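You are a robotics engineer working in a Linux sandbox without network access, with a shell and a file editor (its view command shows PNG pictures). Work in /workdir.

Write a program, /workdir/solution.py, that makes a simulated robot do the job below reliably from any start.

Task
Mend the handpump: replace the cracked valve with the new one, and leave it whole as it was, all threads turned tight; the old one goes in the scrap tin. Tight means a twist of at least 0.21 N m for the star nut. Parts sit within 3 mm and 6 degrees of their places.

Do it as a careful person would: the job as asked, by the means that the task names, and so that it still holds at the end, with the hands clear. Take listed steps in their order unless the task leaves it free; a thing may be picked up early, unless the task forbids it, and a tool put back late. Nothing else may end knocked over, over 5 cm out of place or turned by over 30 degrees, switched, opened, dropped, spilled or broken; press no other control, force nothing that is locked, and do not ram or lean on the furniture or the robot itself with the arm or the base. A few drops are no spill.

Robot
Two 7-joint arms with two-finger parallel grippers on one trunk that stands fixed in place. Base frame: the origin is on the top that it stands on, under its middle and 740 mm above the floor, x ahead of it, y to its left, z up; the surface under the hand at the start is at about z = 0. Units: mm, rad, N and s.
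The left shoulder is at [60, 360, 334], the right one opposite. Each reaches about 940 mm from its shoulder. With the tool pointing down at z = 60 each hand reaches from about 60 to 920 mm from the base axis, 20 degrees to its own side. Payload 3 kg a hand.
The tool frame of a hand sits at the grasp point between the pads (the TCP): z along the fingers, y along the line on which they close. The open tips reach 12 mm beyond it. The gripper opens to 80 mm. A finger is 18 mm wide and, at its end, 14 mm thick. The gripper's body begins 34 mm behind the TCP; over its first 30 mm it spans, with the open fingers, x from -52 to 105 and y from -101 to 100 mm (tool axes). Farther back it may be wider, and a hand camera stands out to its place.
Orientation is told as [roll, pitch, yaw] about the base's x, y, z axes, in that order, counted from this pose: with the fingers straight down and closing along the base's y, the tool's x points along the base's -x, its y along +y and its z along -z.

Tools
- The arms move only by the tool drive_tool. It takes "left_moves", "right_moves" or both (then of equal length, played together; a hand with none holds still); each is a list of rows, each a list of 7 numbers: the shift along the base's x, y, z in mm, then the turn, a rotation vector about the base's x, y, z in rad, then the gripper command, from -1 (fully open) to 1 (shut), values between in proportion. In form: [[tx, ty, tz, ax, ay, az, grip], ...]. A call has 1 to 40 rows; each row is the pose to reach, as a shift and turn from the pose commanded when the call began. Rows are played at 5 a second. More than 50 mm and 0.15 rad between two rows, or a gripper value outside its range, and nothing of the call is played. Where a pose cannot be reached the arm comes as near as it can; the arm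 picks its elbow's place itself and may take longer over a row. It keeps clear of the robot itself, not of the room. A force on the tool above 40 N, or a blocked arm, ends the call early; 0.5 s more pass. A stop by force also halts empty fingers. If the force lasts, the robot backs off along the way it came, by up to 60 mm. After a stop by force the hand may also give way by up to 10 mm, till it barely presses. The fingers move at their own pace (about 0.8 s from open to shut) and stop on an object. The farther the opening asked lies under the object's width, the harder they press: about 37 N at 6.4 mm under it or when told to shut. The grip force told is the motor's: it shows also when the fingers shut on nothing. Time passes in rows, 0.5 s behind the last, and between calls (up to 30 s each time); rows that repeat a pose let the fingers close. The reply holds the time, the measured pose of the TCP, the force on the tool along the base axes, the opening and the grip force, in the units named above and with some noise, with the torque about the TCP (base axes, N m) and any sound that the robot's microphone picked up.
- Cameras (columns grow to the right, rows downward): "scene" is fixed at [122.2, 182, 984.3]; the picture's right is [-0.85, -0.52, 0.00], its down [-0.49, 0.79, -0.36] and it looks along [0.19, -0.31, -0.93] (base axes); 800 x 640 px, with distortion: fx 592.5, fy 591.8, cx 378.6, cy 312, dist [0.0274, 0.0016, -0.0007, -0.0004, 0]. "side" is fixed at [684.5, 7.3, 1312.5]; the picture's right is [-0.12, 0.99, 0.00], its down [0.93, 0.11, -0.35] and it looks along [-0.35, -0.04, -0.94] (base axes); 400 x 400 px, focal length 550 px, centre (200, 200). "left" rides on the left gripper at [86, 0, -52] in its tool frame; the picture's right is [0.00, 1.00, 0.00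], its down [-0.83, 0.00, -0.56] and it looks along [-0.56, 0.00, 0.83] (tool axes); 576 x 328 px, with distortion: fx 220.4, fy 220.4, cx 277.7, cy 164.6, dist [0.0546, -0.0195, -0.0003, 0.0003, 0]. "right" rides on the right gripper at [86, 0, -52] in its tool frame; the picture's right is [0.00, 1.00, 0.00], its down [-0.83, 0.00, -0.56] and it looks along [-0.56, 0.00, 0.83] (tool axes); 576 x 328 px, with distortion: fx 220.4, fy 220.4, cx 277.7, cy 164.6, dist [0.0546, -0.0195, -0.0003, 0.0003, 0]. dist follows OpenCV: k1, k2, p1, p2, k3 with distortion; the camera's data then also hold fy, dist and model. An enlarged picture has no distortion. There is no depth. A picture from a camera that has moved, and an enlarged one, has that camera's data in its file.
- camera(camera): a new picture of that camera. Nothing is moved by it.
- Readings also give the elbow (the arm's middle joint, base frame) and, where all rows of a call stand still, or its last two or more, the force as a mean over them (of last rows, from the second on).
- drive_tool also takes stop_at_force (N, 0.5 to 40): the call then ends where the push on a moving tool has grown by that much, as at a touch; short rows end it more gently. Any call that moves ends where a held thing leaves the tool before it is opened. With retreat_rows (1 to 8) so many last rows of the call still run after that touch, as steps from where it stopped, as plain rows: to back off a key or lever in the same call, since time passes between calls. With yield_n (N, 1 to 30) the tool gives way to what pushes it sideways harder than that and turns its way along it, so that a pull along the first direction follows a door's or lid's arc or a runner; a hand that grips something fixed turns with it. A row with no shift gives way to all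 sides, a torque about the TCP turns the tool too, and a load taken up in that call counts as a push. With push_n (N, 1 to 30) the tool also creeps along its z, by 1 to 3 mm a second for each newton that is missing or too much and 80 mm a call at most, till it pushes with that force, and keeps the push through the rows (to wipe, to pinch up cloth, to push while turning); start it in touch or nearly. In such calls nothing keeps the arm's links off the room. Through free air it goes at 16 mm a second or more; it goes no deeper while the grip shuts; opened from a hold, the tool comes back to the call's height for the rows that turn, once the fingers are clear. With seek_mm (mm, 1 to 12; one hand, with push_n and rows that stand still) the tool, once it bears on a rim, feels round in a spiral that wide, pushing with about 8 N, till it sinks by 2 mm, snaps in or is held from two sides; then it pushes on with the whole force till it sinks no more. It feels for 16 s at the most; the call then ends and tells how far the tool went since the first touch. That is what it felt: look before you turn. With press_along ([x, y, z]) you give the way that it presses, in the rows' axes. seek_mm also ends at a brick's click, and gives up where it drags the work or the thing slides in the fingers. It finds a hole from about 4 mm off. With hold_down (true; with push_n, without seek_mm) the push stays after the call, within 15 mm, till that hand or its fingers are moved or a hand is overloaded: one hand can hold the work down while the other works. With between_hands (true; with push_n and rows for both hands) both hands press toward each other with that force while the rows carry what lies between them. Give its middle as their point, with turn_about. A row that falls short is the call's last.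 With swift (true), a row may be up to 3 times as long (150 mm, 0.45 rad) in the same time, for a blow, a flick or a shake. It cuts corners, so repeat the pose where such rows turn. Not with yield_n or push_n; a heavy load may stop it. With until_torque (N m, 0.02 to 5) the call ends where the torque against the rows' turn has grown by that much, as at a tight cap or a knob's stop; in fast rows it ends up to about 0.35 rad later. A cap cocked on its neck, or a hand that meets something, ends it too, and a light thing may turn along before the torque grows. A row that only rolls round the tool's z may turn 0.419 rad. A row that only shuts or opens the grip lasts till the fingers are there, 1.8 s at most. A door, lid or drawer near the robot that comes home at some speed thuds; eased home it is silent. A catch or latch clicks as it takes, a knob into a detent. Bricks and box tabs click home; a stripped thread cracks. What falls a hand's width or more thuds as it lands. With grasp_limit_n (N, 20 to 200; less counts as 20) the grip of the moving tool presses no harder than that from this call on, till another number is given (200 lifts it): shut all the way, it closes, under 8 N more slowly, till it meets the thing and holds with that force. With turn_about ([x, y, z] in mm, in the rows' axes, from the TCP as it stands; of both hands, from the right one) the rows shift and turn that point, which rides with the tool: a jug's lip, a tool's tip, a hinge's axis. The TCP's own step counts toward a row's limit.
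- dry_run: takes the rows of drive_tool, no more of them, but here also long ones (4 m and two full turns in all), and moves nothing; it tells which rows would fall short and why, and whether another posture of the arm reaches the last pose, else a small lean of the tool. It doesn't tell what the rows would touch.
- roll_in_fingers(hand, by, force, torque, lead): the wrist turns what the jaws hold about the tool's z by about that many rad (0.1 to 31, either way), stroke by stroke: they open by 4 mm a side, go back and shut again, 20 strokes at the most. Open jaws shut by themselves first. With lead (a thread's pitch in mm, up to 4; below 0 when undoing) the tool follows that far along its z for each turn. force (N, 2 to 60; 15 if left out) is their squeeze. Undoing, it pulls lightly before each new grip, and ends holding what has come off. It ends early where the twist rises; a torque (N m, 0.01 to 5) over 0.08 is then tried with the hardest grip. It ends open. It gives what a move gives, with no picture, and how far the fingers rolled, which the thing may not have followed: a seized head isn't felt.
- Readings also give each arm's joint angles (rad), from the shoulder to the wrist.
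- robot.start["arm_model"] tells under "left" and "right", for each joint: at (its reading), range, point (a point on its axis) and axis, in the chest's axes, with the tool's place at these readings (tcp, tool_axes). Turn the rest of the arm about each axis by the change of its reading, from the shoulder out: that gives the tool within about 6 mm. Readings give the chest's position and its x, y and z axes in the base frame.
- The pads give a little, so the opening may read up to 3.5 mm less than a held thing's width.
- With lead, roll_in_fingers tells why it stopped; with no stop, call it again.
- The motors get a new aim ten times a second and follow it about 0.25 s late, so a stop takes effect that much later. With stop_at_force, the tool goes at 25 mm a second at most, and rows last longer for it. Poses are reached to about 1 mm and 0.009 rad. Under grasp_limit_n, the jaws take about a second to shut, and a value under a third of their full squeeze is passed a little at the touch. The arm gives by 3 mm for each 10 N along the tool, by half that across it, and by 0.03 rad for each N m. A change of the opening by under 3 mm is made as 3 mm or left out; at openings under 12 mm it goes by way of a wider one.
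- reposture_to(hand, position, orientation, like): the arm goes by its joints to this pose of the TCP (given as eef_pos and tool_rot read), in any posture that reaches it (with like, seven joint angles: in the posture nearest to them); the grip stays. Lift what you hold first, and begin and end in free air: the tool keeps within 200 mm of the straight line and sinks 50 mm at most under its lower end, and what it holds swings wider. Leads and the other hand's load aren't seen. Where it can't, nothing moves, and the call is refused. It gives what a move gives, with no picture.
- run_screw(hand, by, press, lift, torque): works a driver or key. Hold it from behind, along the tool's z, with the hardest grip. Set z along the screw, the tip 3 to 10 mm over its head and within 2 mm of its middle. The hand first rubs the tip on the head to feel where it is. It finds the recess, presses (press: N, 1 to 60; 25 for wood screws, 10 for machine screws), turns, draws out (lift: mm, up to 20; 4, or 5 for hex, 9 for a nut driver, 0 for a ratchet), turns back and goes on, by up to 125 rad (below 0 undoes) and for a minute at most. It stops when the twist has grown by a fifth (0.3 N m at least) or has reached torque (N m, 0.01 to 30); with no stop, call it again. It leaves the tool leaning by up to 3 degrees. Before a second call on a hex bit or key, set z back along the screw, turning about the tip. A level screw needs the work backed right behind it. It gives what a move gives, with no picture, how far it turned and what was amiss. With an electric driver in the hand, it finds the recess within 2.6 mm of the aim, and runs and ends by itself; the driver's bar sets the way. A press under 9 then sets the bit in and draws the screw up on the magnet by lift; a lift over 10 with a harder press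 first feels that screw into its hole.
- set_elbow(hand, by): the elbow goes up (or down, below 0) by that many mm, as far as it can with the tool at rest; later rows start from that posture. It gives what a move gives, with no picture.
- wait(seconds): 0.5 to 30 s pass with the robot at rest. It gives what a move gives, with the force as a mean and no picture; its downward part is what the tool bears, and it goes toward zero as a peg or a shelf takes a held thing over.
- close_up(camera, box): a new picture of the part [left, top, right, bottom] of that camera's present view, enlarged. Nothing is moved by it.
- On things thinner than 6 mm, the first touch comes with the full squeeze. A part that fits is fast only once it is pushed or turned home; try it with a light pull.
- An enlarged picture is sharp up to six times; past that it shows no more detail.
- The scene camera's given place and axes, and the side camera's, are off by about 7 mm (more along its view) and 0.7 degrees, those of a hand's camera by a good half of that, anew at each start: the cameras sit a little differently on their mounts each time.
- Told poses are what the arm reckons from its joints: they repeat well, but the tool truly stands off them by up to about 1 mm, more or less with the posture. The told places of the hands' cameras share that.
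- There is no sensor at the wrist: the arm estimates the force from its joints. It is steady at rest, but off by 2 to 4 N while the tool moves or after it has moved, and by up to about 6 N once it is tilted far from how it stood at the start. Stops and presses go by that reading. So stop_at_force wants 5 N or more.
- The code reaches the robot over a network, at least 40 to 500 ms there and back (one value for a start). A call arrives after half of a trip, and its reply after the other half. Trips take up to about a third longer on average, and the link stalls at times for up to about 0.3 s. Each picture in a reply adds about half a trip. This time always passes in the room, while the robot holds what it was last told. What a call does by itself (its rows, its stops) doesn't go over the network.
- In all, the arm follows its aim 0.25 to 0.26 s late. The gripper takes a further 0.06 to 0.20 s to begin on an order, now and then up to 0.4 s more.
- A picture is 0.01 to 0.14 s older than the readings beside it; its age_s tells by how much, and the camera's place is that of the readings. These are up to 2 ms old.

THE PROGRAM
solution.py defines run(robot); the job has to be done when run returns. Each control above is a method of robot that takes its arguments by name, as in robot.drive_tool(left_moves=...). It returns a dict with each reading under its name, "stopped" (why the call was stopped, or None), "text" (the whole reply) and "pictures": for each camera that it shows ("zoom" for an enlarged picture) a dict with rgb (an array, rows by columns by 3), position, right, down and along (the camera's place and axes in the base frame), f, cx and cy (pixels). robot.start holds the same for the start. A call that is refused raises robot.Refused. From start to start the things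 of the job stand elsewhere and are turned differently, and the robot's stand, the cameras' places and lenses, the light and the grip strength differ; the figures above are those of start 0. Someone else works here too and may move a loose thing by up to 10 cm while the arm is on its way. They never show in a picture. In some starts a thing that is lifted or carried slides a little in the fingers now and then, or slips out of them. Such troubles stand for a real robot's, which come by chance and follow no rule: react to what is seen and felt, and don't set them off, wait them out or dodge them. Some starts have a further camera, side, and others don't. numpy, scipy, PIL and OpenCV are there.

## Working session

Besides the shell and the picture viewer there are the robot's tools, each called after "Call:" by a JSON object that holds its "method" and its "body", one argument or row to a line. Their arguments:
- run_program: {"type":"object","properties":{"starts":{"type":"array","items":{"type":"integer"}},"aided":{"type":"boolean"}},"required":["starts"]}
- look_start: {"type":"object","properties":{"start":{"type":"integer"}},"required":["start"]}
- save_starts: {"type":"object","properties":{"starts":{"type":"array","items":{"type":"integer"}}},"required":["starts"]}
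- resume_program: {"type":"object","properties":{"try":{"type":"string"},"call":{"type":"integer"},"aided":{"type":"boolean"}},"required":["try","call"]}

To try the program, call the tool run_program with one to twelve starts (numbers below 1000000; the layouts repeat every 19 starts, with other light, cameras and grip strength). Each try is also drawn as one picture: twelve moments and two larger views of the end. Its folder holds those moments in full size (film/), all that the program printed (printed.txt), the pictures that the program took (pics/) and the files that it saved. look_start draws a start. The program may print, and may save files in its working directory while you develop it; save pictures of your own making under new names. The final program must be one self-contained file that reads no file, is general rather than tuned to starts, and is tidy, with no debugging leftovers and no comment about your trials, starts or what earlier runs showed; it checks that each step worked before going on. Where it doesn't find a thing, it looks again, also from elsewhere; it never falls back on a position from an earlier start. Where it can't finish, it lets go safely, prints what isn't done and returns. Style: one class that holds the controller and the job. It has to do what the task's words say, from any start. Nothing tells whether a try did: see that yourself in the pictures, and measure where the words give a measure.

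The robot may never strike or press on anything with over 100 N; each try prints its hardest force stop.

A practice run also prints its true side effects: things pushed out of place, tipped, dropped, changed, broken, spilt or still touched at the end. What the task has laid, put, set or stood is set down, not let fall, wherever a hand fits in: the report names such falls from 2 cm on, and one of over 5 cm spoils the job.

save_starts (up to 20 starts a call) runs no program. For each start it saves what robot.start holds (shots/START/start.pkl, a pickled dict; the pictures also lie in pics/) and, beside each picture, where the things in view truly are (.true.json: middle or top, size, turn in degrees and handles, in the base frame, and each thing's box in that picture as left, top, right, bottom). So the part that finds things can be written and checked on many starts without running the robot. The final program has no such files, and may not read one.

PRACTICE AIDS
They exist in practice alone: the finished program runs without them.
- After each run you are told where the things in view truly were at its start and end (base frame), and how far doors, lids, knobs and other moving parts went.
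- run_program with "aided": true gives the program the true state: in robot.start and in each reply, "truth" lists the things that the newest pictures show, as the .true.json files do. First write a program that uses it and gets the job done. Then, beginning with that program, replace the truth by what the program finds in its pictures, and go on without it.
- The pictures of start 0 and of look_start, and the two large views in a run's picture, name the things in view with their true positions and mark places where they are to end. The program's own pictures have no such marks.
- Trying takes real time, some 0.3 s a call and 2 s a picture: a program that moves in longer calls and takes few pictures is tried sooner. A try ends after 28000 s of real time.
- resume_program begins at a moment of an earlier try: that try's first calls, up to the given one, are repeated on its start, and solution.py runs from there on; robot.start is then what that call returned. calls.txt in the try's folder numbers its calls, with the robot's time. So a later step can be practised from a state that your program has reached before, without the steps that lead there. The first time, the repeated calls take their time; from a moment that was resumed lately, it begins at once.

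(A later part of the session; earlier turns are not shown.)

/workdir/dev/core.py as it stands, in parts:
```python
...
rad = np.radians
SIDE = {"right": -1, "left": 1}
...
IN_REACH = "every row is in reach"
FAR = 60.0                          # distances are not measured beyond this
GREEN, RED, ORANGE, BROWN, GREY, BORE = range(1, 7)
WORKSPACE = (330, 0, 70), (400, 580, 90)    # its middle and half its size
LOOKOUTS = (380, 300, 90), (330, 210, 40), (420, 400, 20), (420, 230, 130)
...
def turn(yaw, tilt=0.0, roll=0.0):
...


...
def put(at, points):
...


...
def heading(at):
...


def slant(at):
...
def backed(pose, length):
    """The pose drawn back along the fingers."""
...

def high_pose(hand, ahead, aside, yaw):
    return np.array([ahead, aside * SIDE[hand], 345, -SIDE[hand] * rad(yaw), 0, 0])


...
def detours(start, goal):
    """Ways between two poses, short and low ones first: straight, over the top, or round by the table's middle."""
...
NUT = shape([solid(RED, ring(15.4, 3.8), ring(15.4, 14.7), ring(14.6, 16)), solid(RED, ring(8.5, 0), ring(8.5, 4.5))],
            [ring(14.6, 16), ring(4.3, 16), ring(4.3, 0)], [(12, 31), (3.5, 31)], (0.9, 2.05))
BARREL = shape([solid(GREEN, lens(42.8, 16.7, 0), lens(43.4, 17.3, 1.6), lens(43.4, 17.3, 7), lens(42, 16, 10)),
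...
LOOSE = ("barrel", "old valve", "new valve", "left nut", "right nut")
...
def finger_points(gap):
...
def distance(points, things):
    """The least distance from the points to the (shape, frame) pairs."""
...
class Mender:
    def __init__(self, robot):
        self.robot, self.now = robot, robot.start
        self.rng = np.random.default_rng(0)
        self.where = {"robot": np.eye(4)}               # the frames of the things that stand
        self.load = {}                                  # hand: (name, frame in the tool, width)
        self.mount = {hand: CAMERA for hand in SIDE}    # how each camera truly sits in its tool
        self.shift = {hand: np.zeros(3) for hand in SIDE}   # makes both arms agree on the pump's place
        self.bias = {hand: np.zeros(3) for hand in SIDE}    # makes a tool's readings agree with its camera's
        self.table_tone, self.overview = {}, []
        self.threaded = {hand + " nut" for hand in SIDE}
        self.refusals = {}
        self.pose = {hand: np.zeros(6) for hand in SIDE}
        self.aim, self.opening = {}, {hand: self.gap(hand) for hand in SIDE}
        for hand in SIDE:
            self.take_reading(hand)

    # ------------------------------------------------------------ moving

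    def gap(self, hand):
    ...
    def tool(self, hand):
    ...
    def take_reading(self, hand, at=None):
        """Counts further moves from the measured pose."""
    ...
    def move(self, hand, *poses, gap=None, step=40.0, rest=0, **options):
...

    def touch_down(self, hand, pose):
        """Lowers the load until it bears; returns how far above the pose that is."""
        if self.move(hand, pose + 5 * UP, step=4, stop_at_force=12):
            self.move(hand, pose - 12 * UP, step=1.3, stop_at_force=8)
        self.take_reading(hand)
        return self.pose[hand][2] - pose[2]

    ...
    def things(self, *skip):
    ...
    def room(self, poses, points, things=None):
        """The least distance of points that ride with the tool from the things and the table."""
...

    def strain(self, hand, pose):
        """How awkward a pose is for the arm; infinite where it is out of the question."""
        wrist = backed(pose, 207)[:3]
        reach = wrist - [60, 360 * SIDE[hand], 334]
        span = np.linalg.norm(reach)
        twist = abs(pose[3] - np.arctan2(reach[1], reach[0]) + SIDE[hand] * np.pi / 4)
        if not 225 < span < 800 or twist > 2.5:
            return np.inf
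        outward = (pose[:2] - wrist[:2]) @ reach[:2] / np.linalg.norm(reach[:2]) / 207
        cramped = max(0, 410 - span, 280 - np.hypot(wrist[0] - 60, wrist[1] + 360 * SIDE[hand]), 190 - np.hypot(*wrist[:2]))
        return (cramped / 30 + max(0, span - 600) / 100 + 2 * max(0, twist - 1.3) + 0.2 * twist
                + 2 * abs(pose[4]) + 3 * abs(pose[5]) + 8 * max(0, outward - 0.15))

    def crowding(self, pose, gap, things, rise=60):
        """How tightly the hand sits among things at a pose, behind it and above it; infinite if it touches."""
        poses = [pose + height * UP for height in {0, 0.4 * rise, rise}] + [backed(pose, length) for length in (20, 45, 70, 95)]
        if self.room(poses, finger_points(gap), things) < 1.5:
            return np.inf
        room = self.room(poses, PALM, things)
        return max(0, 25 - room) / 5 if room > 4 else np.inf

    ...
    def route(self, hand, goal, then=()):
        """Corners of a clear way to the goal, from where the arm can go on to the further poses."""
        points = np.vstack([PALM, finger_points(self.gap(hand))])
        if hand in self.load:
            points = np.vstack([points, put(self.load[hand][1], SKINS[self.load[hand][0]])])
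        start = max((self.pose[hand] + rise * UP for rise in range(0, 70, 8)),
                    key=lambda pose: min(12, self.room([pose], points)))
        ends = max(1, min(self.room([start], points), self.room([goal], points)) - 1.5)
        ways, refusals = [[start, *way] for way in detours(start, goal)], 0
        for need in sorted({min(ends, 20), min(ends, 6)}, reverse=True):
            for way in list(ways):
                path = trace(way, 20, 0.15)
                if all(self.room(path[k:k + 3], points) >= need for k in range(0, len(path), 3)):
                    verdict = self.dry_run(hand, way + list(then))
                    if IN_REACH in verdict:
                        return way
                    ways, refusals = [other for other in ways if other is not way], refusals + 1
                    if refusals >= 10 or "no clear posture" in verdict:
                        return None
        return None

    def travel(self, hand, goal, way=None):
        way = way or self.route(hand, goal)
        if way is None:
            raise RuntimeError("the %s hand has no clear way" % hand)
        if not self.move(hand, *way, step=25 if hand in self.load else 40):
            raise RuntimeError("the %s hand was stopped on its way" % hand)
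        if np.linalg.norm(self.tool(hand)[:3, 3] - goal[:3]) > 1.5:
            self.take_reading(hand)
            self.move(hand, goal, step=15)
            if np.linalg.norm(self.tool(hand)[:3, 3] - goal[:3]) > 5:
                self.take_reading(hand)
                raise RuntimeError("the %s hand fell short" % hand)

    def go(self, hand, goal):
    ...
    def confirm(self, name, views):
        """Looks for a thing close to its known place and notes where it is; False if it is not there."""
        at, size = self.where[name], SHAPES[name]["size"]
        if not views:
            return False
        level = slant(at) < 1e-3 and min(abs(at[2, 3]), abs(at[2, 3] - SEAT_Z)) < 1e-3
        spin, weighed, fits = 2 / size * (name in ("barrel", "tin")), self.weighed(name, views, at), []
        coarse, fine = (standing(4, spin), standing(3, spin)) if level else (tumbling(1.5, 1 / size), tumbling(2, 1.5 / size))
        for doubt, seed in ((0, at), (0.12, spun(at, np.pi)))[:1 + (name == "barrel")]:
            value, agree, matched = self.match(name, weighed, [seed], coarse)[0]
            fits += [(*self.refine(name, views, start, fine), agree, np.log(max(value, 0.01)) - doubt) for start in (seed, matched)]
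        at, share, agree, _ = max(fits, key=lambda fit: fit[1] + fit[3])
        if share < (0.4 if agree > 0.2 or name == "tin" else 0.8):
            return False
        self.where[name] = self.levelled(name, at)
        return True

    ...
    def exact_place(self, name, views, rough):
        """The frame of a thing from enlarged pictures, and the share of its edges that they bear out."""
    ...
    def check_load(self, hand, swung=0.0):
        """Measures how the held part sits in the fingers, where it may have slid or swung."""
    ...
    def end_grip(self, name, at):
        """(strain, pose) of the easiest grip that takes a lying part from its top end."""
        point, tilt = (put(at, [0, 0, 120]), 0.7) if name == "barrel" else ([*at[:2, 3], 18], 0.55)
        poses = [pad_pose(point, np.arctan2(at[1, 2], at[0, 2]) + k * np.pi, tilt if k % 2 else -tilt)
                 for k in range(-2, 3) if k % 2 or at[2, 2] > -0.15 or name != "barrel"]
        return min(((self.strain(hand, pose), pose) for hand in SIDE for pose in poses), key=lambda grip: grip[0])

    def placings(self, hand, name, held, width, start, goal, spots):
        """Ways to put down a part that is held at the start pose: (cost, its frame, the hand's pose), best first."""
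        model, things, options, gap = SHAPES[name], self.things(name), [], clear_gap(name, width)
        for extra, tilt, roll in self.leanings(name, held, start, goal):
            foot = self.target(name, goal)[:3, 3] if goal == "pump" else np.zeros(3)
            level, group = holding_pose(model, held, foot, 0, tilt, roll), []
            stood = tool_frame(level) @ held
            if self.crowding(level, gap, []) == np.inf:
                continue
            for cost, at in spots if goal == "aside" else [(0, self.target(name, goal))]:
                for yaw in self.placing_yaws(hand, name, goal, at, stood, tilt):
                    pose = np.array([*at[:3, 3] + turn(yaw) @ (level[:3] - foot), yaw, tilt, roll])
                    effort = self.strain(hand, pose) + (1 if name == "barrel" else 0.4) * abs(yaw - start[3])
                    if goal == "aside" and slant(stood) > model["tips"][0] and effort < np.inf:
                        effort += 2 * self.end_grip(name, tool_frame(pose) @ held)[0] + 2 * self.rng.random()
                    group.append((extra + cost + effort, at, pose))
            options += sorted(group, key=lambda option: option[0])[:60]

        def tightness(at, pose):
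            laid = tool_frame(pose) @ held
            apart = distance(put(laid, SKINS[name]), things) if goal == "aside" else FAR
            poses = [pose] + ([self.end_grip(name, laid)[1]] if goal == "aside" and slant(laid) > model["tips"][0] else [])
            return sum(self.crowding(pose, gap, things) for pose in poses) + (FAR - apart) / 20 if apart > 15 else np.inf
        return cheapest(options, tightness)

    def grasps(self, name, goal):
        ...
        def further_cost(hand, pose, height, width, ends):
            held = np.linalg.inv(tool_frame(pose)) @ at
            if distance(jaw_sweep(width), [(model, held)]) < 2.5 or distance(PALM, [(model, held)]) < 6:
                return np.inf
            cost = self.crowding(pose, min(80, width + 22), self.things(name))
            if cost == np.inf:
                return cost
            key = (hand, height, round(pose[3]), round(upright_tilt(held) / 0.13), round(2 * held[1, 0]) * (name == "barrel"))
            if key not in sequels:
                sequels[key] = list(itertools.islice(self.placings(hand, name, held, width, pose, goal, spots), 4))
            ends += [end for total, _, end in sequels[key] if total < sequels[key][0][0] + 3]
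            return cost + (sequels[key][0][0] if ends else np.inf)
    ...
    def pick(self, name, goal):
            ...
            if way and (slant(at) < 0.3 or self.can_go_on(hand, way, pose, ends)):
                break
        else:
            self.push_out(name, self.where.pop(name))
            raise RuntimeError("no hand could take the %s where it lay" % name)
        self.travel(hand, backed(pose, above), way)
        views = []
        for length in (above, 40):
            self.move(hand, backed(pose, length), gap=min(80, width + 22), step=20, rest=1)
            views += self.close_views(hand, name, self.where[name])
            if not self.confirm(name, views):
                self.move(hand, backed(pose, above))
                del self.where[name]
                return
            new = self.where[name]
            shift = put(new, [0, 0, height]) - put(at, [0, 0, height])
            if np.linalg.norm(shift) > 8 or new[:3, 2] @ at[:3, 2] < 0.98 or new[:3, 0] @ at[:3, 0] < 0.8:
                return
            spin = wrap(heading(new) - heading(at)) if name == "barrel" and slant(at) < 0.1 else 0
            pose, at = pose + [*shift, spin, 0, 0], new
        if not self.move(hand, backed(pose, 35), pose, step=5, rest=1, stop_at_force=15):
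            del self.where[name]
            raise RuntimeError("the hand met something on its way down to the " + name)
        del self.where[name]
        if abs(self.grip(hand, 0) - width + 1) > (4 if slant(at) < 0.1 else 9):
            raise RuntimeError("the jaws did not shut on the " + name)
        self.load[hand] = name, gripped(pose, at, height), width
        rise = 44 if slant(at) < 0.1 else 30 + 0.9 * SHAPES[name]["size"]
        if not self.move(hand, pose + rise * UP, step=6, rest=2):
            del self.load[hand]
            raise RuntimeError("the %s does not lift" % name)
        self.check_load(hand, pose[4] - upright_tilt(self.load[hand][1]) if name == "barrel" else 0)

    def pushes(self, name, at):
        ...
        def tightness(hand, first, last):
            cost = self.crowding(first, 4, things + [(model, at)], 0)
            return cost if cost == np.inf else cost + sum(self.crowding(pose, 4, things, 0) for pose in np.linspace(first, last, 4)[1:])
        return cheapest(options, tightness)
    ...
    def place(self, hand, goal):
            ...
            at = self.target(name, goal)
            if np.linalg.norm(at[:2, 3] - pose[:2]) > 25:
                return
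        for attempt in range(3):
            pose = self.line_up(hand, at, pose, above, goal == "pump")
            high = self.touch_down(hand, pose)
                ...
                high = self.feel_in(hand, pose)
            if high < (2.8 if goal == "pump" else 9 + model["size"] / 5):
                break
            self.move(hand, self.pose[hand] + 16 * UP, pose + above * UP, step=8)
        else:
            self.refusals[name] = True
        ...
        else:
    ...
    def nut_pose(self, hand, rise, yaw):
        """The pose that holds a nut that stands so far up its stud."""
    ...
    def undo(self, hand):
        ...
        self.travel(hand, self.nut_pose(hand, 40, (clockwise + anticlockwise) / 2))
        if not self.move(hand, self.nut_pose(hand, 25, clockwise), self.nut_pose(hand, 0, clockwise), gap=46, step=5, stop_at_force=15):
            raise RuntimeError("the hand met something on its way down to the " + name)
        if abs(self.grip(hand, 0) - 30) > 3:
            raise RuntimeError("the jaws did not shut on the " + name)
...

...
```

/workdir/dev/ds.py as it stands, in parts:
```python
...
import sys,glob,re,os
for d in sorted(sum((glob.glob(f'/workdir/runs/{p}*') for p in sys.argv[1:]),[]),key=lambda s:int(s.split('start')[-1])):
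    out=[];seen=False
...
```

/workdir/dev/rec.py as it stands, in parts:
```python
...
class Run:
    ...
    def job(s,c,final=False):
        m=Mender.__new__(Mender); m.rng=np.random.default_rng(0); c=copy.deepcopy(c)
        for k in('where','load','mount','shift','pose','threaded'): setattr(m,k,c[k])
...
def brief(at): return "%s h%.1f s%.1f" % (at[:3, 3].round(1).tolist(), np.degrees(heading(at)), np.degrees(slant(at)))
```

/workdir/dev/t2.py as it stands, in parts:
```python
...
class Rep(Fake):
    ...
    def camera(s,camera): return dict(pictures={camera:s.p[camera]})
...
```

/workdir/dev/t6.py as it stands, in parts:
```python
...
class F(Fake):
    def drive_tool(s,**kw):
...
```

```bash
cd /workdir/dev && cp core.py core_025.py && python3 - <<'P'
s=open('core.py').read()
def rep(a,b,n=1):
    global s
    assert s.count(a)==n,(a,s.count(a))
    s=s.replace(a,b)
rep('''def high_pose(hand''','''def wrist_points(hand, pose):
    """The middles of balls of WRIST's radius that hold the wrist and the end of the forearm."""
    axis, back = turn(*pose[3:])[:, 2], backed(pose, 207)[:3]
    forearm = [60, 360 * SIDE[hand], 640] - back
    forearm, across = (way / np.linalg.norm(way) for way in (forearm, np.cross(forearm, axis)))
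    return back + 88 * np.cross(axis, across) + [-20 * across, 80 * across, 110 * forearm, 220 * forearm]


def high_pose(hand''')
rep('''FAR = 60.0                          # distances are not measured beyond this
''','''FAR = 60.0                          # distances are not measured beyond this
WRIST = 55.0
''')
rep('''[(12, 31), (3.5, 31)], (0.9, 2.05))''','''[(12, 31), (3.5, 31)], (0.9, 1.87))''')
rep('''        self.refusals = {}
        self.pose''','''        self.refusals, self.mishaps = {}, []
        self.pose''')
rep('''    def touch_down(self''','''    def arrive(self, hand, *poses, **options):
        """Moves through the poses; raises unless the hand gets to the last one."""
        for allowed in (1.5, 5):
            if not self.move(hand, *poses, **options):
                raise RuntimeError("the %s hand was stopped on its way" % hand)
            if np.linalg.norm(self.tool(hand)[:3, 3] - poses[-1][:3]) < allowed:
                return
            self.take_reading(hand)
            poses = poses[-1:]
        raise RuntimeError("the %s hand fell short" % hand)

    def touch_down(self''')
rep('''        if not self.move(hand, *way, step=25 if hand in self.load else 40):
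            raise RuntimeError("the %s hand was stopped on its way" % hand)
        if np.linalg.norm(self.tool(hand)[:3, 3] - goal[:3]) > 1.5:
            self.take_reading(hand)
            self.move(hand, goal, step=15)
            if np.linalg.norm(self.tool(hand)[:3, 3] - goal[:3]) > 5:
                self.take_reading(hand)
                raise RuntimeError("the %s hand fell short" % hand)
''','''        self.arrive(hand, *way, step=25 if hand in self.load else 40)
''')
rep('''    def strain(self''','''    def wrist_room(self, hand, poses):
        return distance(np.vstack([wrist_points(hand, pose) for pose in poses]), self.things("robot"))

    def strain(self''')
rep('''        return (cramped / 30 + max(0, span - 600) / 100 + 2 * max(0, twist - 1.3) + 0.2 * twist
''','''        mishaps = sum(np.linalg.norm((pose - bad) / [60, 60, 250, 1, 0.3, 0.3]) < 1 for which, bad in self.mishaps if which == hand)
        return (cramped / 30 + max(0, span - 600) / 100 + 2 * max(0, twist - 1.3) + 0.2 * twist + 5 * mishaps
''')
rep('''    def crowding(self, pose, gap, things, rise=60):''','''    def crowding(self, hand, pose, gap, things, rise=60):''')
rep('''        if self.room(poses, finger_points(gap), things) < 1.5:
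''','''        if self.room(poses, finger_points(gap), things) < 1.5 or things and self.wrist_room(hand, [pose]) < WRIST:
''')
rep('''        ways, refusals = [[start, *way] for way in detours(start, goal)], 0
''','''        wrist = min(WRIST, self.wrist_room(hand, [start, goal]) - 1.5)
        ways, refusals = [[start, *way] for way in detours(start, goal)], 0
''')
rep('''                if all(self.room(path[k:k + 3], points) >= need for k in range(0, len(path), 3)):
''','''                if (self.wrist_room(hand, path) >= wrist
                        and all(self.room(path[k:k + 3], points) >= need for k in range(0, len(path), 3))):
''')
rep('''"""(strain, pose) of the easiest''','''"""(strain, hand, pose) of the easiest''')
rep('''min(((self.strain(hand, pose), pose) for hand''','''min(((self.strain(hand, pose), hand, pose) for hand''')
rep('''if self.crowding(level, gap, []) == np.inf''','''if self.crowding(hand, level, gap, []) == np.inf''')
rep('''            poses = [pose] + ([self.end_grip(name, laid)[1]] if goal == "aside" and slant(laid) > model["tips"][0] else [])
            return sum(self.crowding(pose, gap, things) for pose in poses) + (FAR - apart) / 20 if apart > 15 else np.inf
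''','''            grips = [(hand, pose)] + ([self.end_grip(name, laid)[1:]] if goal == "aside" and slant(laid) > model["tips"][0] else [])
            return sum(self.crowding(*grip, gap, things) for grip in grips) + (FAR - apart) / 20 if apart > 15 else np.inf
''')
rep('''cost = self.crowding(pose, min(80, width + 22)''','''cost = self.crowding(hand, pose, min(80, width + 22)''')
rep('''cost = self.crowding(first, 4,''','''cost = self.crowding(hand, first, 4,''')
rep('''sum(self.crowding(pose, 4, things, 0)''','''sum(self.crowding(hand, pose, 4, things, 0)''')
rep('''            self.move(hand, backed(pose, length), gap=min(80, width + 22), step=20, rest=1)
''','''            self.arrive(hand, backed(pose, length), gap=min(80, width + 22), step=20, rest=1)
''')
rep('''        if not self.move(hand, backed(pose, 35), pose, step=5, rest=1, stop_at_force=15):
            del self.where[name]
            raise RuntimeError("the hand met something on its way down to the " + name)
        del self.where[name]
''','''        del self.where[name]
        self.arrive(hand, backed(pose, 35), pose, step=5, rest=1, stop_at_force=15)
''')
rep('''        for hand in SIDE:
            if hand in self.load:
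                self.check_load(hand)
            elif''','''        for hand in SIDE:
            self.mishaps.append((hand, self.pose[hand]))
            if hand in self.load:
                self.check_load(hand)
            elif''')
rep('''        self.refusals = {}
        for _ in range(24):''','''        self.refusals, self.mishaps = {}, []
        for _ in range(24):''')
rep('''        if not self.move(hand, self.nut_pose(hand, 25, clockwise), self.nut_pose(hand, 0, clockwise), gap=46, step=5, stop_at_force=15):
            raise RuntimeError("the hand met something on its way down to the " + name)
''','''        self.arrive(hand, self.nut_pose(hand, 25, clockwise), self.nut_pose(hand, 0, clockwise), gap=46, step=5, stop_at_force=15)
''')
open('core.py','w').write(s)
s=open('rec.py').read()
s=s.replace("m.rng=np.random.default_rng(0);","m.rng=np.random.default_rng(0); m.mishaps=[];")
open('rec.py','w').write(s)
P
cat > t23.py <<'P'
from rec import *
for run,call,hand,pose in (('025_start2006',105,'left',[384,-72,18,-42,0,0]),('025_start2006',105,'left',[384,-72,30,-42,0,0]),('025_start2006',105,'left',[384,-72,50,-42,0,0]),('025_start2008',126,'left',[377,-142,66,-110,20,0]),('025_start2009',232,'right',[366,194,40,32,15,0]),('025_start2009',287,'right',[315,215,30,139,22,0])):
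    r=Run(run); c=[c for c in r.cases if c['call']<=call][-1]; m,_=r.job(c); p=np.array(pose,float); p[3:]=rad(p[3:])
    print(run,m.where['base'][:2,3].round(),[round(distance(q[None],m.things('robot'))) for q in wrist_points(hand,p)],wrist_points(hand,p)[:2].round().tolist())
P
python3 t23.py; grep -n "blocked" -B7 ../runs/025_start2015/printed.txt | grep -E "travel|blocked" | head -3 | cut -c1-200
```

```text
025_start2006 [377.  50.] [60, 36, 60, 60] [[315.0, -14.0, 225.0], [395.0, 46.0, 225.0]]
025_start2006 [377.  50.] [60, 48, 60, 60] [[315.0, -14.0, 237.0], [395.0, 46.0, 237.0]]
025_start2006 [377.  50.] [60, 60, 60, 60] [[315.0, -14.0, 257.0], [395.0, 46.0, 257.0]]
025_start2008 [377.  51.] [60, 36, 60, 60] [[319.0, -39.0, 258.0], [377.0, 36.0, 225.0]]
025_start2009 [327.  51.] [36, 60, 60, 60] [[313.0, 77.0, 226.0], [220.0, 110.0, 209.0]]
025_start2009 [327.  51.] [28, 60, 60, 60] [[323.0, 90.0, 218.0], [259.0, 157.0, 255.0]]
32-#100 t233 travel right [ 440. -500.  345.] [60.  0.  0.] via [[348.0, -195.0, 195.0]]
33-#102 t244 travel left [279. -71. 128.] [-62.   0.   0.] via [[440.0, 500.0, 345.0], [440.0, 500.0, 345.0], [279.0, -71.0, 345.0]]
36:   #108 t257 left stop: stopped in row 10 (left hand): the arm was blocked (hand on something outsi | F [0.5, -1.3, 0.0] | []
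```

```bash
cd /workdir/dev && python3 dl.py 025_start2007 "DROP right" 135 400 | grep -E "DROP|load|exact|Trouble|touch_down|confirm|feel|stop" | grep -v "345\]" | sed 's/ via.*//; s/moved \[[^]]*\]//' | awk 'NR<=14 || /feel|stop/' | head -24
```

```text
#84 t220 DROP right nut right [379 -42 111] to [ 411 -242 41]
Trouble: dropped.
#94 t232 exact right nut 1 [376.1, -84.3, 32.5] h166.1 s176.8 share 0.90 err [-2.2, 4, -4.5] y 111.0 tilt 180
#96 t232 exact right nut 1 [378, -87.9, 36.8] h-172.9 s178.8 share 0.94 err [-0.2, 0.2, -0.2] y 111.0 tilt 180
#104 t248 exact right nut 2 [377.9, -87.6, 36.6] h179.3 s178.8 share 0.91 err [-0.2, 0.5, -0.4] y 111.0 tilt 180
#111 t290 confirm right nut True [377.7, -87.7, 36.8] h179.6 s179.8 [0.9, 0.9] err [-0.3, 0.3, -0.2] y 111.0 tilt 180
#113 t292 confirm right nut True [378.1, -88, 37.1] h-179.8 s179.4 [0.94, 0.94] err [0.1, -0.1, 0.1] y 111.0 tilt 180
#117 t300 load right nut [378.1, -88.5, 81.2] h-179.8 s179.2  [0.99, 0.99, 0.98, 0.81] err [0.2, -0.5, 0.2] y 111.0
#120 t307 load right nut [426.1, -232.6, 43.6] h-165.3 s109.8  [0.99, 0.97, 1, 1] err [0.9, -0.2, -0.1] y 77.0 tilt 
#123 t313 touch_down high -0.1 [0.3, 0.1, 0.3]
#128 t318 confirm right nut True [425.8, -228.3, 15.8] h-152.0 s90.6 [0.43, 0.96] err [0.6, -0.3, -0.3] y 28.0 tilt 90
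#133 t354 confirm right nut True [425.9, -228.9, 16.6] h-151.3 s91.0 [0.92, 0.92] err [0.8, -0.9, 0.5] y 28.0 tilt 90
#135 t356 confirm right nut True [426.1, -228.9, 16.5] h-151.3 s90.6 [0.88, 0.88] err [1, -0.9, 0.4] y 28.0 tilt 90
#139 t364 load right nut [425.9, -228.8, 60] h-151.8 s90.5  [0.74, 0.74, 0.74, 0.72] err [0.8, -0.8, -0.1] y 28.0
#819 t1922 right stop: stopped in row 2 (right hand): it sank and bears again, or is held from two | F [-2, 0.9, -0.5] | []
#819 t1922 feel_in high -8.4 [ 3.7 -3.2] time: 1921.5
FREE FREE #826 t1937 right stop: stopped in row 9 (right hand): the force on the tool passed its limit at 40 | F [-2.5, -0.1, 1.4] | []
#830 t1944 right stop: stopped in row 6 (right hand): the force on the tool passed its limit at 94 | F [-0.6, 0.5, 1.2] | []
```

```bash
cd /workdir/dev && python3 dl.py 025_start2007 "#139" 120 900 | grep -E "DROP|load|exact|Trouble|confirm|Done" | grep -v "345\]" | sed 's/ via.*//; s/moved \[[^]]*\]//; s/err \[[^]]*\]//; s/ t[0-9]* / /' | awk '/Done: putting the barrel/{p=1} p' | head -16;  python3 dl.py 025_start2007 "#139" 120 900 | grep -E "load|exact|confirm" | sed 's/moved \[[^]]*\]//; s/err \[[^]]*\]//; s/ t[0-9]* / /' | head -7
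```

```text
Done: putting the barrel back (23 calls)
#677 confirm right nut False [430.6, -239.4, 0] h-96.1 s0.0 [0.16, 0.16]  y -20.0 tilt 0
#682 exact right nut 2 [435.8, 393.7, 17.3] h170.1 s179.1 share 0.94  y 118.0 tilt 180
#689 confirm right nut True [436.1, 392.7, 15.6] h164.3 s179.5 [0.93, 0.94]  y 118.0 tilt 180
#691 confirm right nut True [436.2, 392.8, 16.1] h163.4 s177.8 [0.92, 0.93]  y 118.0 tilt 180
#695 load right nut [436.4, 393.5, 60] h163.7 s178.0  [0.88, 0.88, 0.88, 0.88]  y
#696 DROP right nut left [432 340 49] to [430 328 47]
Trouble: dropped.
#706 exact right nut 1 [430.3, 307.1, 16.4] h160.4 s178.8 share 0.95  y 76.0 tilt 180
#716 exact right nut 2 [430.2, 307, 16.2] h175.2 s179.8 share 0.89  y 76.0 tilt 180
#723 confirm right nut True [429.7, 306.2, 15.5] h176.5 s179.1 [0.83, 0.83]  y 76.0 tilt 180
#725 confirm right nut True [429.7, 306.4, 16] h177.8 s178.8 [0.89, 0.88]  y 76.0 tilt 180
#729 load right nut [429.2, 306.8, 60.3] h178.1 s178.9  [0.97, 0.97, 0.98, 0.98] err [0.2, -0,
#732 load right nut [406.9, 253, 43.4] h161.7 s116.8  [0.91, 0.81, 0.92, 0.92] err [0.5, -0.8, -
#740 confirm right nut True [412.8, 267.6, 17.1] h-178.9 s133.4 [0.21, 0.57]  y 103.0 tilt 18
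#745 confirm right nut True [413.2, 269.5, 13.9] h174.2 s111.0 [0.47, 0.5]  y 103.0 tilt 180
#139 load right nut [425.9, -228.8, 60] h-151.8 s90.5  [0.74, 0.74, 0.74, 0.72] err [0.8, -0.
#142 load right nut [428.5, -236.6, 27.8] h-115.0 s27.6  [0.82, 0.81, 0.82, 0.81] err [0.4, -0.8
#150 confirm right nut True [426.6, -222.2, 4.5] h-125.6 s40.0 [0.22, 0.61]  y -55.0 tilt 0
#155 confirm right nut True [425.7, -223.6, 4.5] h-126.4 s42.0 [0.57, 0.56]  y -55.0 tilt 0
#157 confirm right nut True [427.4, -223.1, 5] h-128.2 s46.5 [0.5, 0.48]  y -55.0 tilt 0
#161 load right nut [425.2, -227.6, 43.4] h-100.7 s0.6  [0.53, 0.5, 0.57, 0.4, 0.56, 0.99] er
#164 load right nut [429.8, -239.8, 25] h-96.0 s0.7  [1, 0.99, 1, 0.99]  y -50.0 tilt
```

```bash
cd /workdir/dev && python3 - <<'P'
s=open('core.py').read()
def rep(a,b,n=1):
    global s
    assert s.count(a)==n,(a,s.count(a))
    s=s.replace(a,b)
rep('''        if share < (0.4 if agree > 0.2 or name == "tin" else 0.8):
''','''        if name in LOOSE and share < 0.8 and agree > 0:
            other, better = self.exact_place(name, views, at)
            if better > max(0.68, share + 0.1):
                at, share, agree = other, better, 1
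        if share < (0.4 if agree > 0.2 or name == "tin" else 0.8):
''')
rep('''            if high < (2.8 if goal == "pump" else 9 + model["size"] / 5):
''','''            if -3.5 < high < 2.8 or goal != "pump" and high < 9 + model["size"] / 5:
''')
open('core.py','w').write(s)
P
cd ../runs; grep -h "passed its limit" -B3 024_*/printed.txt | cut -c1-170; grep -h -o "touch_down high [-0-9.]*" 024_*/printed.txt | awk '{print int($3+100.5)-100}' | sort -n | uniq -c | tr '\n' ';'; grep -h -o "feel_in high.*\]" 02[34]_*/printed.txt | cut -c1-40 | tr '\n' ';'
```

```text
#393 t889 load left nut [279.1, 122.5, 97.7] h-31.3 s0.1 moved [-0.  0.  0.] [0.99, 0.99, 0.99, 0.99] err [0.1, 0.4, 0.7] true yaw -93.0 tilt 0
   #396 t894 left stop: stopped in row 6 (left hand): touch; the c | F [-12.3, 8.4, 26.2] | []
#396 t894 touch_down high 0.4 [-12.3, 8.4, 26.2]
   #397 t895 left stop: stopped in row 4 (left hand): the force on the tool passed its limit at 55  | F [-0.8, -4.5, -15.0] | []
   #399 t898 left stop: stopped in row 1 (left hand): the force on the tool passed its limit at 46  | F [-13.7, 8.9, 30.8] | []
--
#371 t868 load left nut [390.3, 138.9, 44.3] h-29.0 s0.3 moved [ 0.  -0.1  0.8] [0.99, 0.99, 0.82, 0.84] err [-1.7, -0.1, 0.3] true yaw -90.0 tilt 0
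#372 t868 travel left [326.  74. 114.] [-91.  25.   0.] via [[392.0, 141.0, 61.0], [353.0, 101.0, 114.0]]
#374 t871 load left nut [326.9, 71.5, 98.3] h13.9 s0.3 moved [ 0.1 -0.  -0. ] [0.95, 0.94, 0.95, 0.93] err [-2.1, 0.5, 0.3] true yaw -47.0 tilt 1
   #377 t876 left stop: stopped in row 5 (left hand): the force on the tool passed its limit at 54  | F [-0.4, 2.0, -0.1] | []
      1 -2;      7 -1;     60 0;     22 1;      1 3;      1 4;      5 5;      1 6;feel_in high -6.3 [  2.8 -19. ];feel_in high -0.1 [-0.9  0.4];feel_in high 0.1 [-0.4 -0.6];feel_in high -0.5 [-0.4 -0.5];feel_in high 0.1 [-0.7 -0.1];feel_in high -1.0 [-0.8 -0.6];feel_in high -0.4 [-1.3 -0. ];feel_in high -0.1 [-0.1 -0.4];
```

```bash
cd /workdir/runs; grep -l "passed its limit" 024_*/printed.txt; grep -h -o "passed its limit at [0-9]*" 01[5-9]_*/printed.txt 02*/printed.txt | awk '{print $5}' | sort -n | tr '\n' ' '; for f in $(grep -l "passed its limit" 024_*/printed.txt); do grep -A9 "passed its limit at 5[45]" $f | cut -c1-150 | head -7; done; f=$(grep -l "limit at 55" 024_*/printed.txt); grep -B6 "limit at 55" $f | head -3 | cut -c1-170; grep calibrate $f | tail -1 | cut -c1-170
```

```text
024_start1996/printed.txt
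024_start2000/printed.txt
40 40 40 40 40 42 43 44 44 44 46 47 50 50 54 55 55 94    #397 t895 left stop: stopped in row 4 (left hand): the force on the tool passed its limit at 55  | F [-0.8, -4.5, -15.0] | []
   #399 t898 left stop: stopped in row 1 (left hand): the force on the tool passed its limit at 46  | F [-13.7, 8.9, 30.8] | []
fast Done: starting the left nut.
0.20 0.21 | 0.20 0.20 | 0.00 0.18 | 0.10 0.10 | 0.16 0.15 | 0.20 -0.02 | 0.14 0.20 | 0.18 0.23 | 0.17 0.12 | 0.14 0.16 | 0.23 0.20 | 0.06 0.08 | 0.14 
#489 t1125 travel left [440. 500. 345.] [-60.   0.   0.] via [[320.0, 217.0, 338.0]]
#490 t1128 end

   #377 t876 left stop: stopped in row 5 (left hand): the force on the tool passed its limit at 54  | F [-0.4, 2.0, -0.1] | []
#377 t876 touch_down high 0.1 [-0.4, 2.0, -0.1]
fast Done: starting the left nut.
-0.12 -0.12 | -0.13 -0.08 | -0.12 -0.11 | -0.19 -0.18 | -0.14 -0.08 | -0.17 -0.11 | -0.07 -0.09 | -0.14 -0.19 | 0.01 -0.01 | -0.27 -0.20 | -0.24 -0.21
#454 t1088 travel left [440. 500. 345.] [-60.   0.   0.] via [[366.0, 166.0, 339.0]]
#455 t1091 end

#386 t876 confirm left nut True [510.3, 279.8, 0.0] h-29.2 s0.0 [0.94, 0.94] err [0.3, -0.2, 0.0] true yaw -90.0 tilt 0
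#390 t884 load left nut [511.2, 279.8, 43.8] h-29.0 s0.2 moved [ 0.3  0.  -0. ] [0.96, 0.95, 0.96, 0.96] err [0.3, -0.2, 0.8] true yaw -90.0 tilt 0
#391 t884 travel left [278. 125. 115.] [-91.  25.   0.] via [[511.0, 282.0, 61.0], [360.0, 282.0, 87.0]]
#115 t247 calibrate left [-5.8  4.2  4.5] [-0.14  0.41  0.13] shift [-0.1  1.6  1.1] [278.2, 50.6, -0.2] h0.0 s0.0 err [-0.3, 0.6, -0.7] true yaw -90.0 tilt 0
```

```bash
cd /workdir && cat > solution.py <<'P'
import numpy as np
def run(robot):
    s=robot.start
    def show(t,o): print(t,o["left_eef_pos"],o["left_wrist_force"],o["left_wrist_torque"],o["left_finger_gap"],(o["stopped"] or "")[20:70])
    show("start",s)
    for k in range(12):
        o=robot.drive_tool(left_moves=[[0,0,-0.8,0,0,0,1]]*3); show(k,o)
        if o["stopped"]: break
    o=robot.wait(seconds=1); show("w",o)
P
sed -n '393,400p' runs/024_start1996/calls.txt | tr '\n' ';'
```

```text
393 889.0 s close_up;394 890.3 s drive_tool;395 892.2 s drive_tool;396 894.0 s drive_tool;397 895.3 s drive_tool;398 896.5 s drive_tool;399 897.9 s drive_tool;400 900.0 s drive_tool;
```

Call:
{"method": "resume_program", "body": {
  "try": "024_start1996",
  "call": 395
}}

```text
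start 1996: the program ran to its end; ended at 904 s after 9 calls; force stops 2, the hardest at 47 N; side effects: pump nut0 is still touched; picture: runs/027_start1996/film.png
truly, at the start (base frame, mm): new valve middle [275.0, 189.0, 11.0], turned 95.0 degrees; pump barrel middle [258.0, 50.0, 122.0], turned -90.0 degrees; star nut middle [278.0, 122.0, 72.0], turned -90.0 degrees; star nut middle [278.0, -22.0, 72.0], turned -90.0 degrees; pump scrap top [251.0, -158.0, 4.0], turned -3.0 degrees; leaflet middle [542.0, -10.0, 133.0], turned -85.0 degrees; clay pot middle [578.0, -510.0, 43.0], turned -90.0 degrees; twine spool middle [598.0, 590.0, 36.0], turned -90.0 degrees; scrap tin middle [251.0, -158.0, 15.0], turned -3.0 degrees
truly, at the end (base frame, mm): new valve middle [278.0, 49.0, 61.0], turned 96.0 degrees; pump barrel middle [259.0, 50.0, 122.0], turned -90.0 degrees; star nut middle [278.0, 122.0, 79.0], turned -107.0 degrees; star nut middle [278.0, -22.0, 72.0], turned -70.0 degrees; cracked valve middle [251.0, -157.0, 15.0], turned -90.0 degrees; pump scrap top [251.0, -158.0, 4.0], turned -3.0 degrees; scrap tin middle [251.0, -158.0, 15.0], turned -3.0 degrees; leaflet middle [546.0, -16.0, 133.0], turned -86.0 degrees; clay pot middle [578.0, -510.0, 43.0], turned -90.0 degrees
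start [278.0, 124.3, 93.3] [-0.7, -0.3, 1.5] [0.07, -0.1, 0.12] 30.5 
0 [278.1, 124.0, 92.3] [-0.2, 0.1, 1.6] [-0.04, -0.07, 0.03] 30.5 
1 [278.1, 124.0, 92.3] [-0.2, -0.2, 1.6] [-0.03, -0.04, 0.04] 30.5 
2 [278.2, 124.0, 91.2] [-0.1, 0.4, 0.9] [-0.13, 0.0, 0.15] 30.5 
3 [278.0, 124.0, 90.3] [0.4, 1.1, 1.7] [-0.1, 0.05, 0.21] 30.5 
4 [278.0, 124.2, 88.7] [9.9, -6.2, -24.6] [-0.19, 0.08, 0.08] 31.0 
5 [277.9, 124.5, 88.9] [-11.1, 6.0, 20.9] [0.08, -0.06, 0.16] 30.5 
6 [277.7, 124.2, 87.4] [-7.5, 9.0, 29.4] [0.04, 0.16, 0.22] 30.3 
7 [277.8, 124.5, 87.8] [6.0, -3.6, -13.4] [-0.06, -0.11, 0.12] 30.3 ft hand): the force on the tool passed its limit a
w [277.9, 125.1, 88.6] [-6.5, 11.2, 24.6] [-0.18, 0.3, 0.08] 30.3  the force on the tool passed its limit at 47 N (t
```

```bash
cd /workdir && cat runs/027*/printed.txt | cut -c1-150
```

```text
start [278.0, 124.3, 93.3] [-0.7, -0.3, 1.5] [0.07, -0.1, 0.12] 30.5 
0 [278.1, 124.0, 92.3] [-0.2, 0.1, 1.6] [-0.04, -0.07, 0.03] 30.5 
1 [278.1, 124.0, 92.3] [-0.2, -0.2, 1.6] [-0.03, -0.04, 0.04] 30.5 
2 [278.2, 124.0, 91.2] [-0.1, 0.4, 0.9] [-0.13, 0.0, 0.15] 30.5 
3 [278.0, 124.0, 90.3] [0.4, 1.1, 1.7] [-0.1, 0.05, 0.21] 30.5 
4 [278.0, 124.2, 88.7] [9.9, -6.2, -24.6] [-0.19, 0.08, 0.08] 31.0 
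5 [277.9, 124.5, 88.9] [-11.1, 6.0, 20.9] [0.08, -0.06, 0.16] 30.5 
6 [277.7, 124.2, 87.4] [-7.5, 9.0, 29.4] [0.04, 0.16, 0.22] 30.3 
7 [277.8, 124.5, 87.8] [6.0, -3.6, -13.4] [-0.06, -0.11, 0.12] 30.3 ft hand): the force on the tool passed its limit a
w [277.9, 125.1, 88.6] [-6.5, 11.2, 24.6] [-0.18, 0.3, 0.08] 30.3  the force on the tool passed its limit at 47 N (t
```

```bash
cd /workdir/dev && cat > t24.py <<'P'
from rec import *
import glob,sys
for d in sorted(sum((glob.glob(f'/workdir/runs/{p}*') for p in sys.argv[1:]),[])):
    r=Run(d.split('/')[-1]); out=[]
    for nm in('leaflet','scrap tin','clay pot','twine spool'):
        last=None
        for p in r.pics:
            for t in p['truth']:
                if t['name']==nm:
                    c=np.array(t['centre'])
                    if last is not None and np.abs(c-last).max()>1.5: out.append((nm[:5],p['call'],(c-last).astype(int).tolist()))
                    last=c
    est=r.cases[-1]['where'].get('leaflet'); t=[t for p in r.pics for t in p['truth'] if t['name']=='leaflet']
    e=(put(est,[96.5,0,133])-t[0]['centre'])[:2].round(),round(np.degrees(heading(est))-90-t[0]['yaw']) if est is not None and t else None
    print(r.name[-4:],e,out[:5])
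P
python3 t24.py 024 025
```

```text
1995 (array([8., 1.]), 1) []
1996 (array([5., 4.]), -1) [('leafl', 165, [3, -2, 0]), ('leafl', 171, [1, -4, 0])]
1997 (array([ 8., -2.]), -1) []
1998 (array([5., 1.]), 1) []
1999 (array([6., 3.]), 1) []
2000 (array([10.,  3.]), 0) []
2001 (array([6., 5.]), -3) []
2005 (array([10.,  4.]), 0) []
2010 (array([6., 2.]), -1) []
2011 (array([12.,  2.]), -1) []
2012 (array([10.,  0.]), 2) []
2013 (array([11.,  2.]), -1) []
2002 (array([7., 6.]), 0) []
2003 (array([ 9., -1.]), 1) []
2004 (array([11., -1.]), 0) []
2006 (array([11.,  1.]), 0) []
2007 (array([2., 7.]), -1) []
2008 (array([ 9., -3.]), -1) []
2009 (array([12.,  1.]), 1) []
2014 (array([8., 6.]), 1) []
2015 (array([6., 4.]), -2) [('scrap', 128, [-1, -2, 0])]
2017 (array([3., 5.]), 1) []
2019 (array([6., 3.]), 0) []
2020 (array([12.,  8.]), -1) []
```

```bash
cd /workdir/dev && python3 dl.py 024_start1996 "undoing the left" 130 12 | cut -c1-130; python3 - <<'P'
from rec import *
r=Run('024_start1996'); c=[c for c in r.cases if c['call']<=170][-1]; m,_=r.job(c)
print(brief(m.where['leaflet']),[t for t in r.pics[0]['truth'] if t['name']=='leaflet'])
P
```

```text
===== 024_start1996
fast fast fast fast fast fast fast fast fast fast fast fast fast FREE Done: undoing the left nut.
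#163 t412 travel left [511 282 41] [-120 25 0] via [[279, 143, 111], [270, 259, 75]]
#165 t416 load left nut [509.5, 279.5, 23.6] h-28.7 s0.4 moved [-0.1 -0.5 0.2] [0.96, 0.97, 0.96, 0.73] err [-0.5, -0.5, 0.6] y -9
#168 t422 touch_down high 1.0 [-0.5, 0.5, 0.4]
#173 t427 confirm left nut True [510.3, 279.7, 0] h-29.2 s0.0 [0.87, 0.87] err [0.3, -0.3, 0] y -90.0 tilt 0
Done: laying the left nut aside.
#176 t435 travel right [278 51 236] [180 0 0] via [[440, -500, 345]]
#180 t444 confirm barrel True [280.2, 50.6, 55.8] h0.1 s0.0 [0.72, 0.5, 0.68, 0.46] err [1.7, 0.5, 1.4] y -90.0 tilt 0
#182 t446 confirm barrel True [278.2, 50.7, 54] h-0.2 s0.0 [0.68, 0.73, 0.67, 0.46] err [-0.3, 0.7, -0.4] y -90.0 tilt 0
#186 t454 load barrel [278.5, 50.7, 97.4] h-0.3 s0.1 moved [ 0 0.1 -0.3] [0.72, 0.72, 0.72, 0.76] err [-1.1, 0.7, -0] y -90.0 tilt
#187 t454 travel right [390 340 136] [180 -0 0] via [[278, 50, 209], [323, 166, 209]]
#189 t461 load barrel [388.8, 340.1, 23.5] h-0.2 s0.3 moved [-0.5 0.1 -0.1] [0.7, 0.68, 0.73, 0.73] err [-1.4, 1.3, 0.1] y -90.0 t
[450.5, -13.8, -0.0] h4.4 s0.0 [{'name': 'leaflet', 'centre': [542.0, -10.0, 133.0], 'size': [420.0, 193.0, 265.0], 'yaw': -85.0, 'tilt': 0, 'foot_top_z': [0.0, 265.0]}]
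```

```bash
cd /workdir && cat > solution.py <<'P'
import numpy as np, cv2
def run(robot):
    s=robot.start
    o=robot.wait(seconds=0.5); print(o["left_eef_pos"],o["left_elbow"],o["left_joint angles"])
    ims=[robot.camera(camera="scene")["pictures"]["scene"]["rgb"]]
    try: ims.append(cv2.resize(robot.camera(camera="side")["pictures"]["side"]["rgb"],(640,640)))
    except Exception as e: print(e)
    cv2.imwrite("mine.png",np.hstack(ims)[...,::-1])
P
```

```text
(no output)
```

Call:
{"method": "resume_program", "body": {
  "try": "024_start1996",
  "call": 168
}}

```text
start 1996: the program ran to its end; ended at 424 s after 3 calls; force stops 0; side effects: pump nut0 is still touched; picture: runs/028_start1996/film.png
truly, at the start (base frame, mm): new valve middle [275.0, 189.0, 11.0], turned 95.0 degrees; pump barrel middle [258.0, 50.0, 122.0], turned -90.0 degrees; star nut middle [278.0, 122.0, 72.0], turned -90.0 degrees; star nut middle [278.0, -22.0, 72.0], turned -90.0 degrees; pump scrap top [251.0, -158.0, 4.0], turned -3.0 degrees; leaflet middle [542.0, -10.0, 133.0], turned -85.0 degrees; clay pot middle [578.0, -510.0, 43.0], turned -90.0 degrees; twine spool middle [598.0, 590.0, 36.0], turned -90.0 degrees; scrap tin middle [251.0, -158.0, 15.0], turned -3.0 degrees
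truly, at the end (base frame, mm): new valve middle [275.0, 189.0, 11.0], turned 95.0 degrees; pump barrel middle [258.0, 50.0, 122.0], turned -90.0 degrees; star nut middle [510.0, 280.0, 8.0], turned -90.0 degrees; star nut middle [470.0, -341.0, 8.0], turned -91.0 degrees; pump scrap top [251.0, -158.0, 4.0], turned -3.0 degrees; leaflet middle [546.0, -16.0, 133.0], turned -86.0 degrees; twine spool middle [598.0, 590.0, 36.0], turned -90.0 degrees; clay pot middle [578.0, -510.0, 43.0], turned -90.0 degrees
[511.1, 282.1, 16.9] [251.8, 170.0, 516.9] [-2.117, -0.805, 2.222, 2.251, 1.272, 1.105, -2.932]
```

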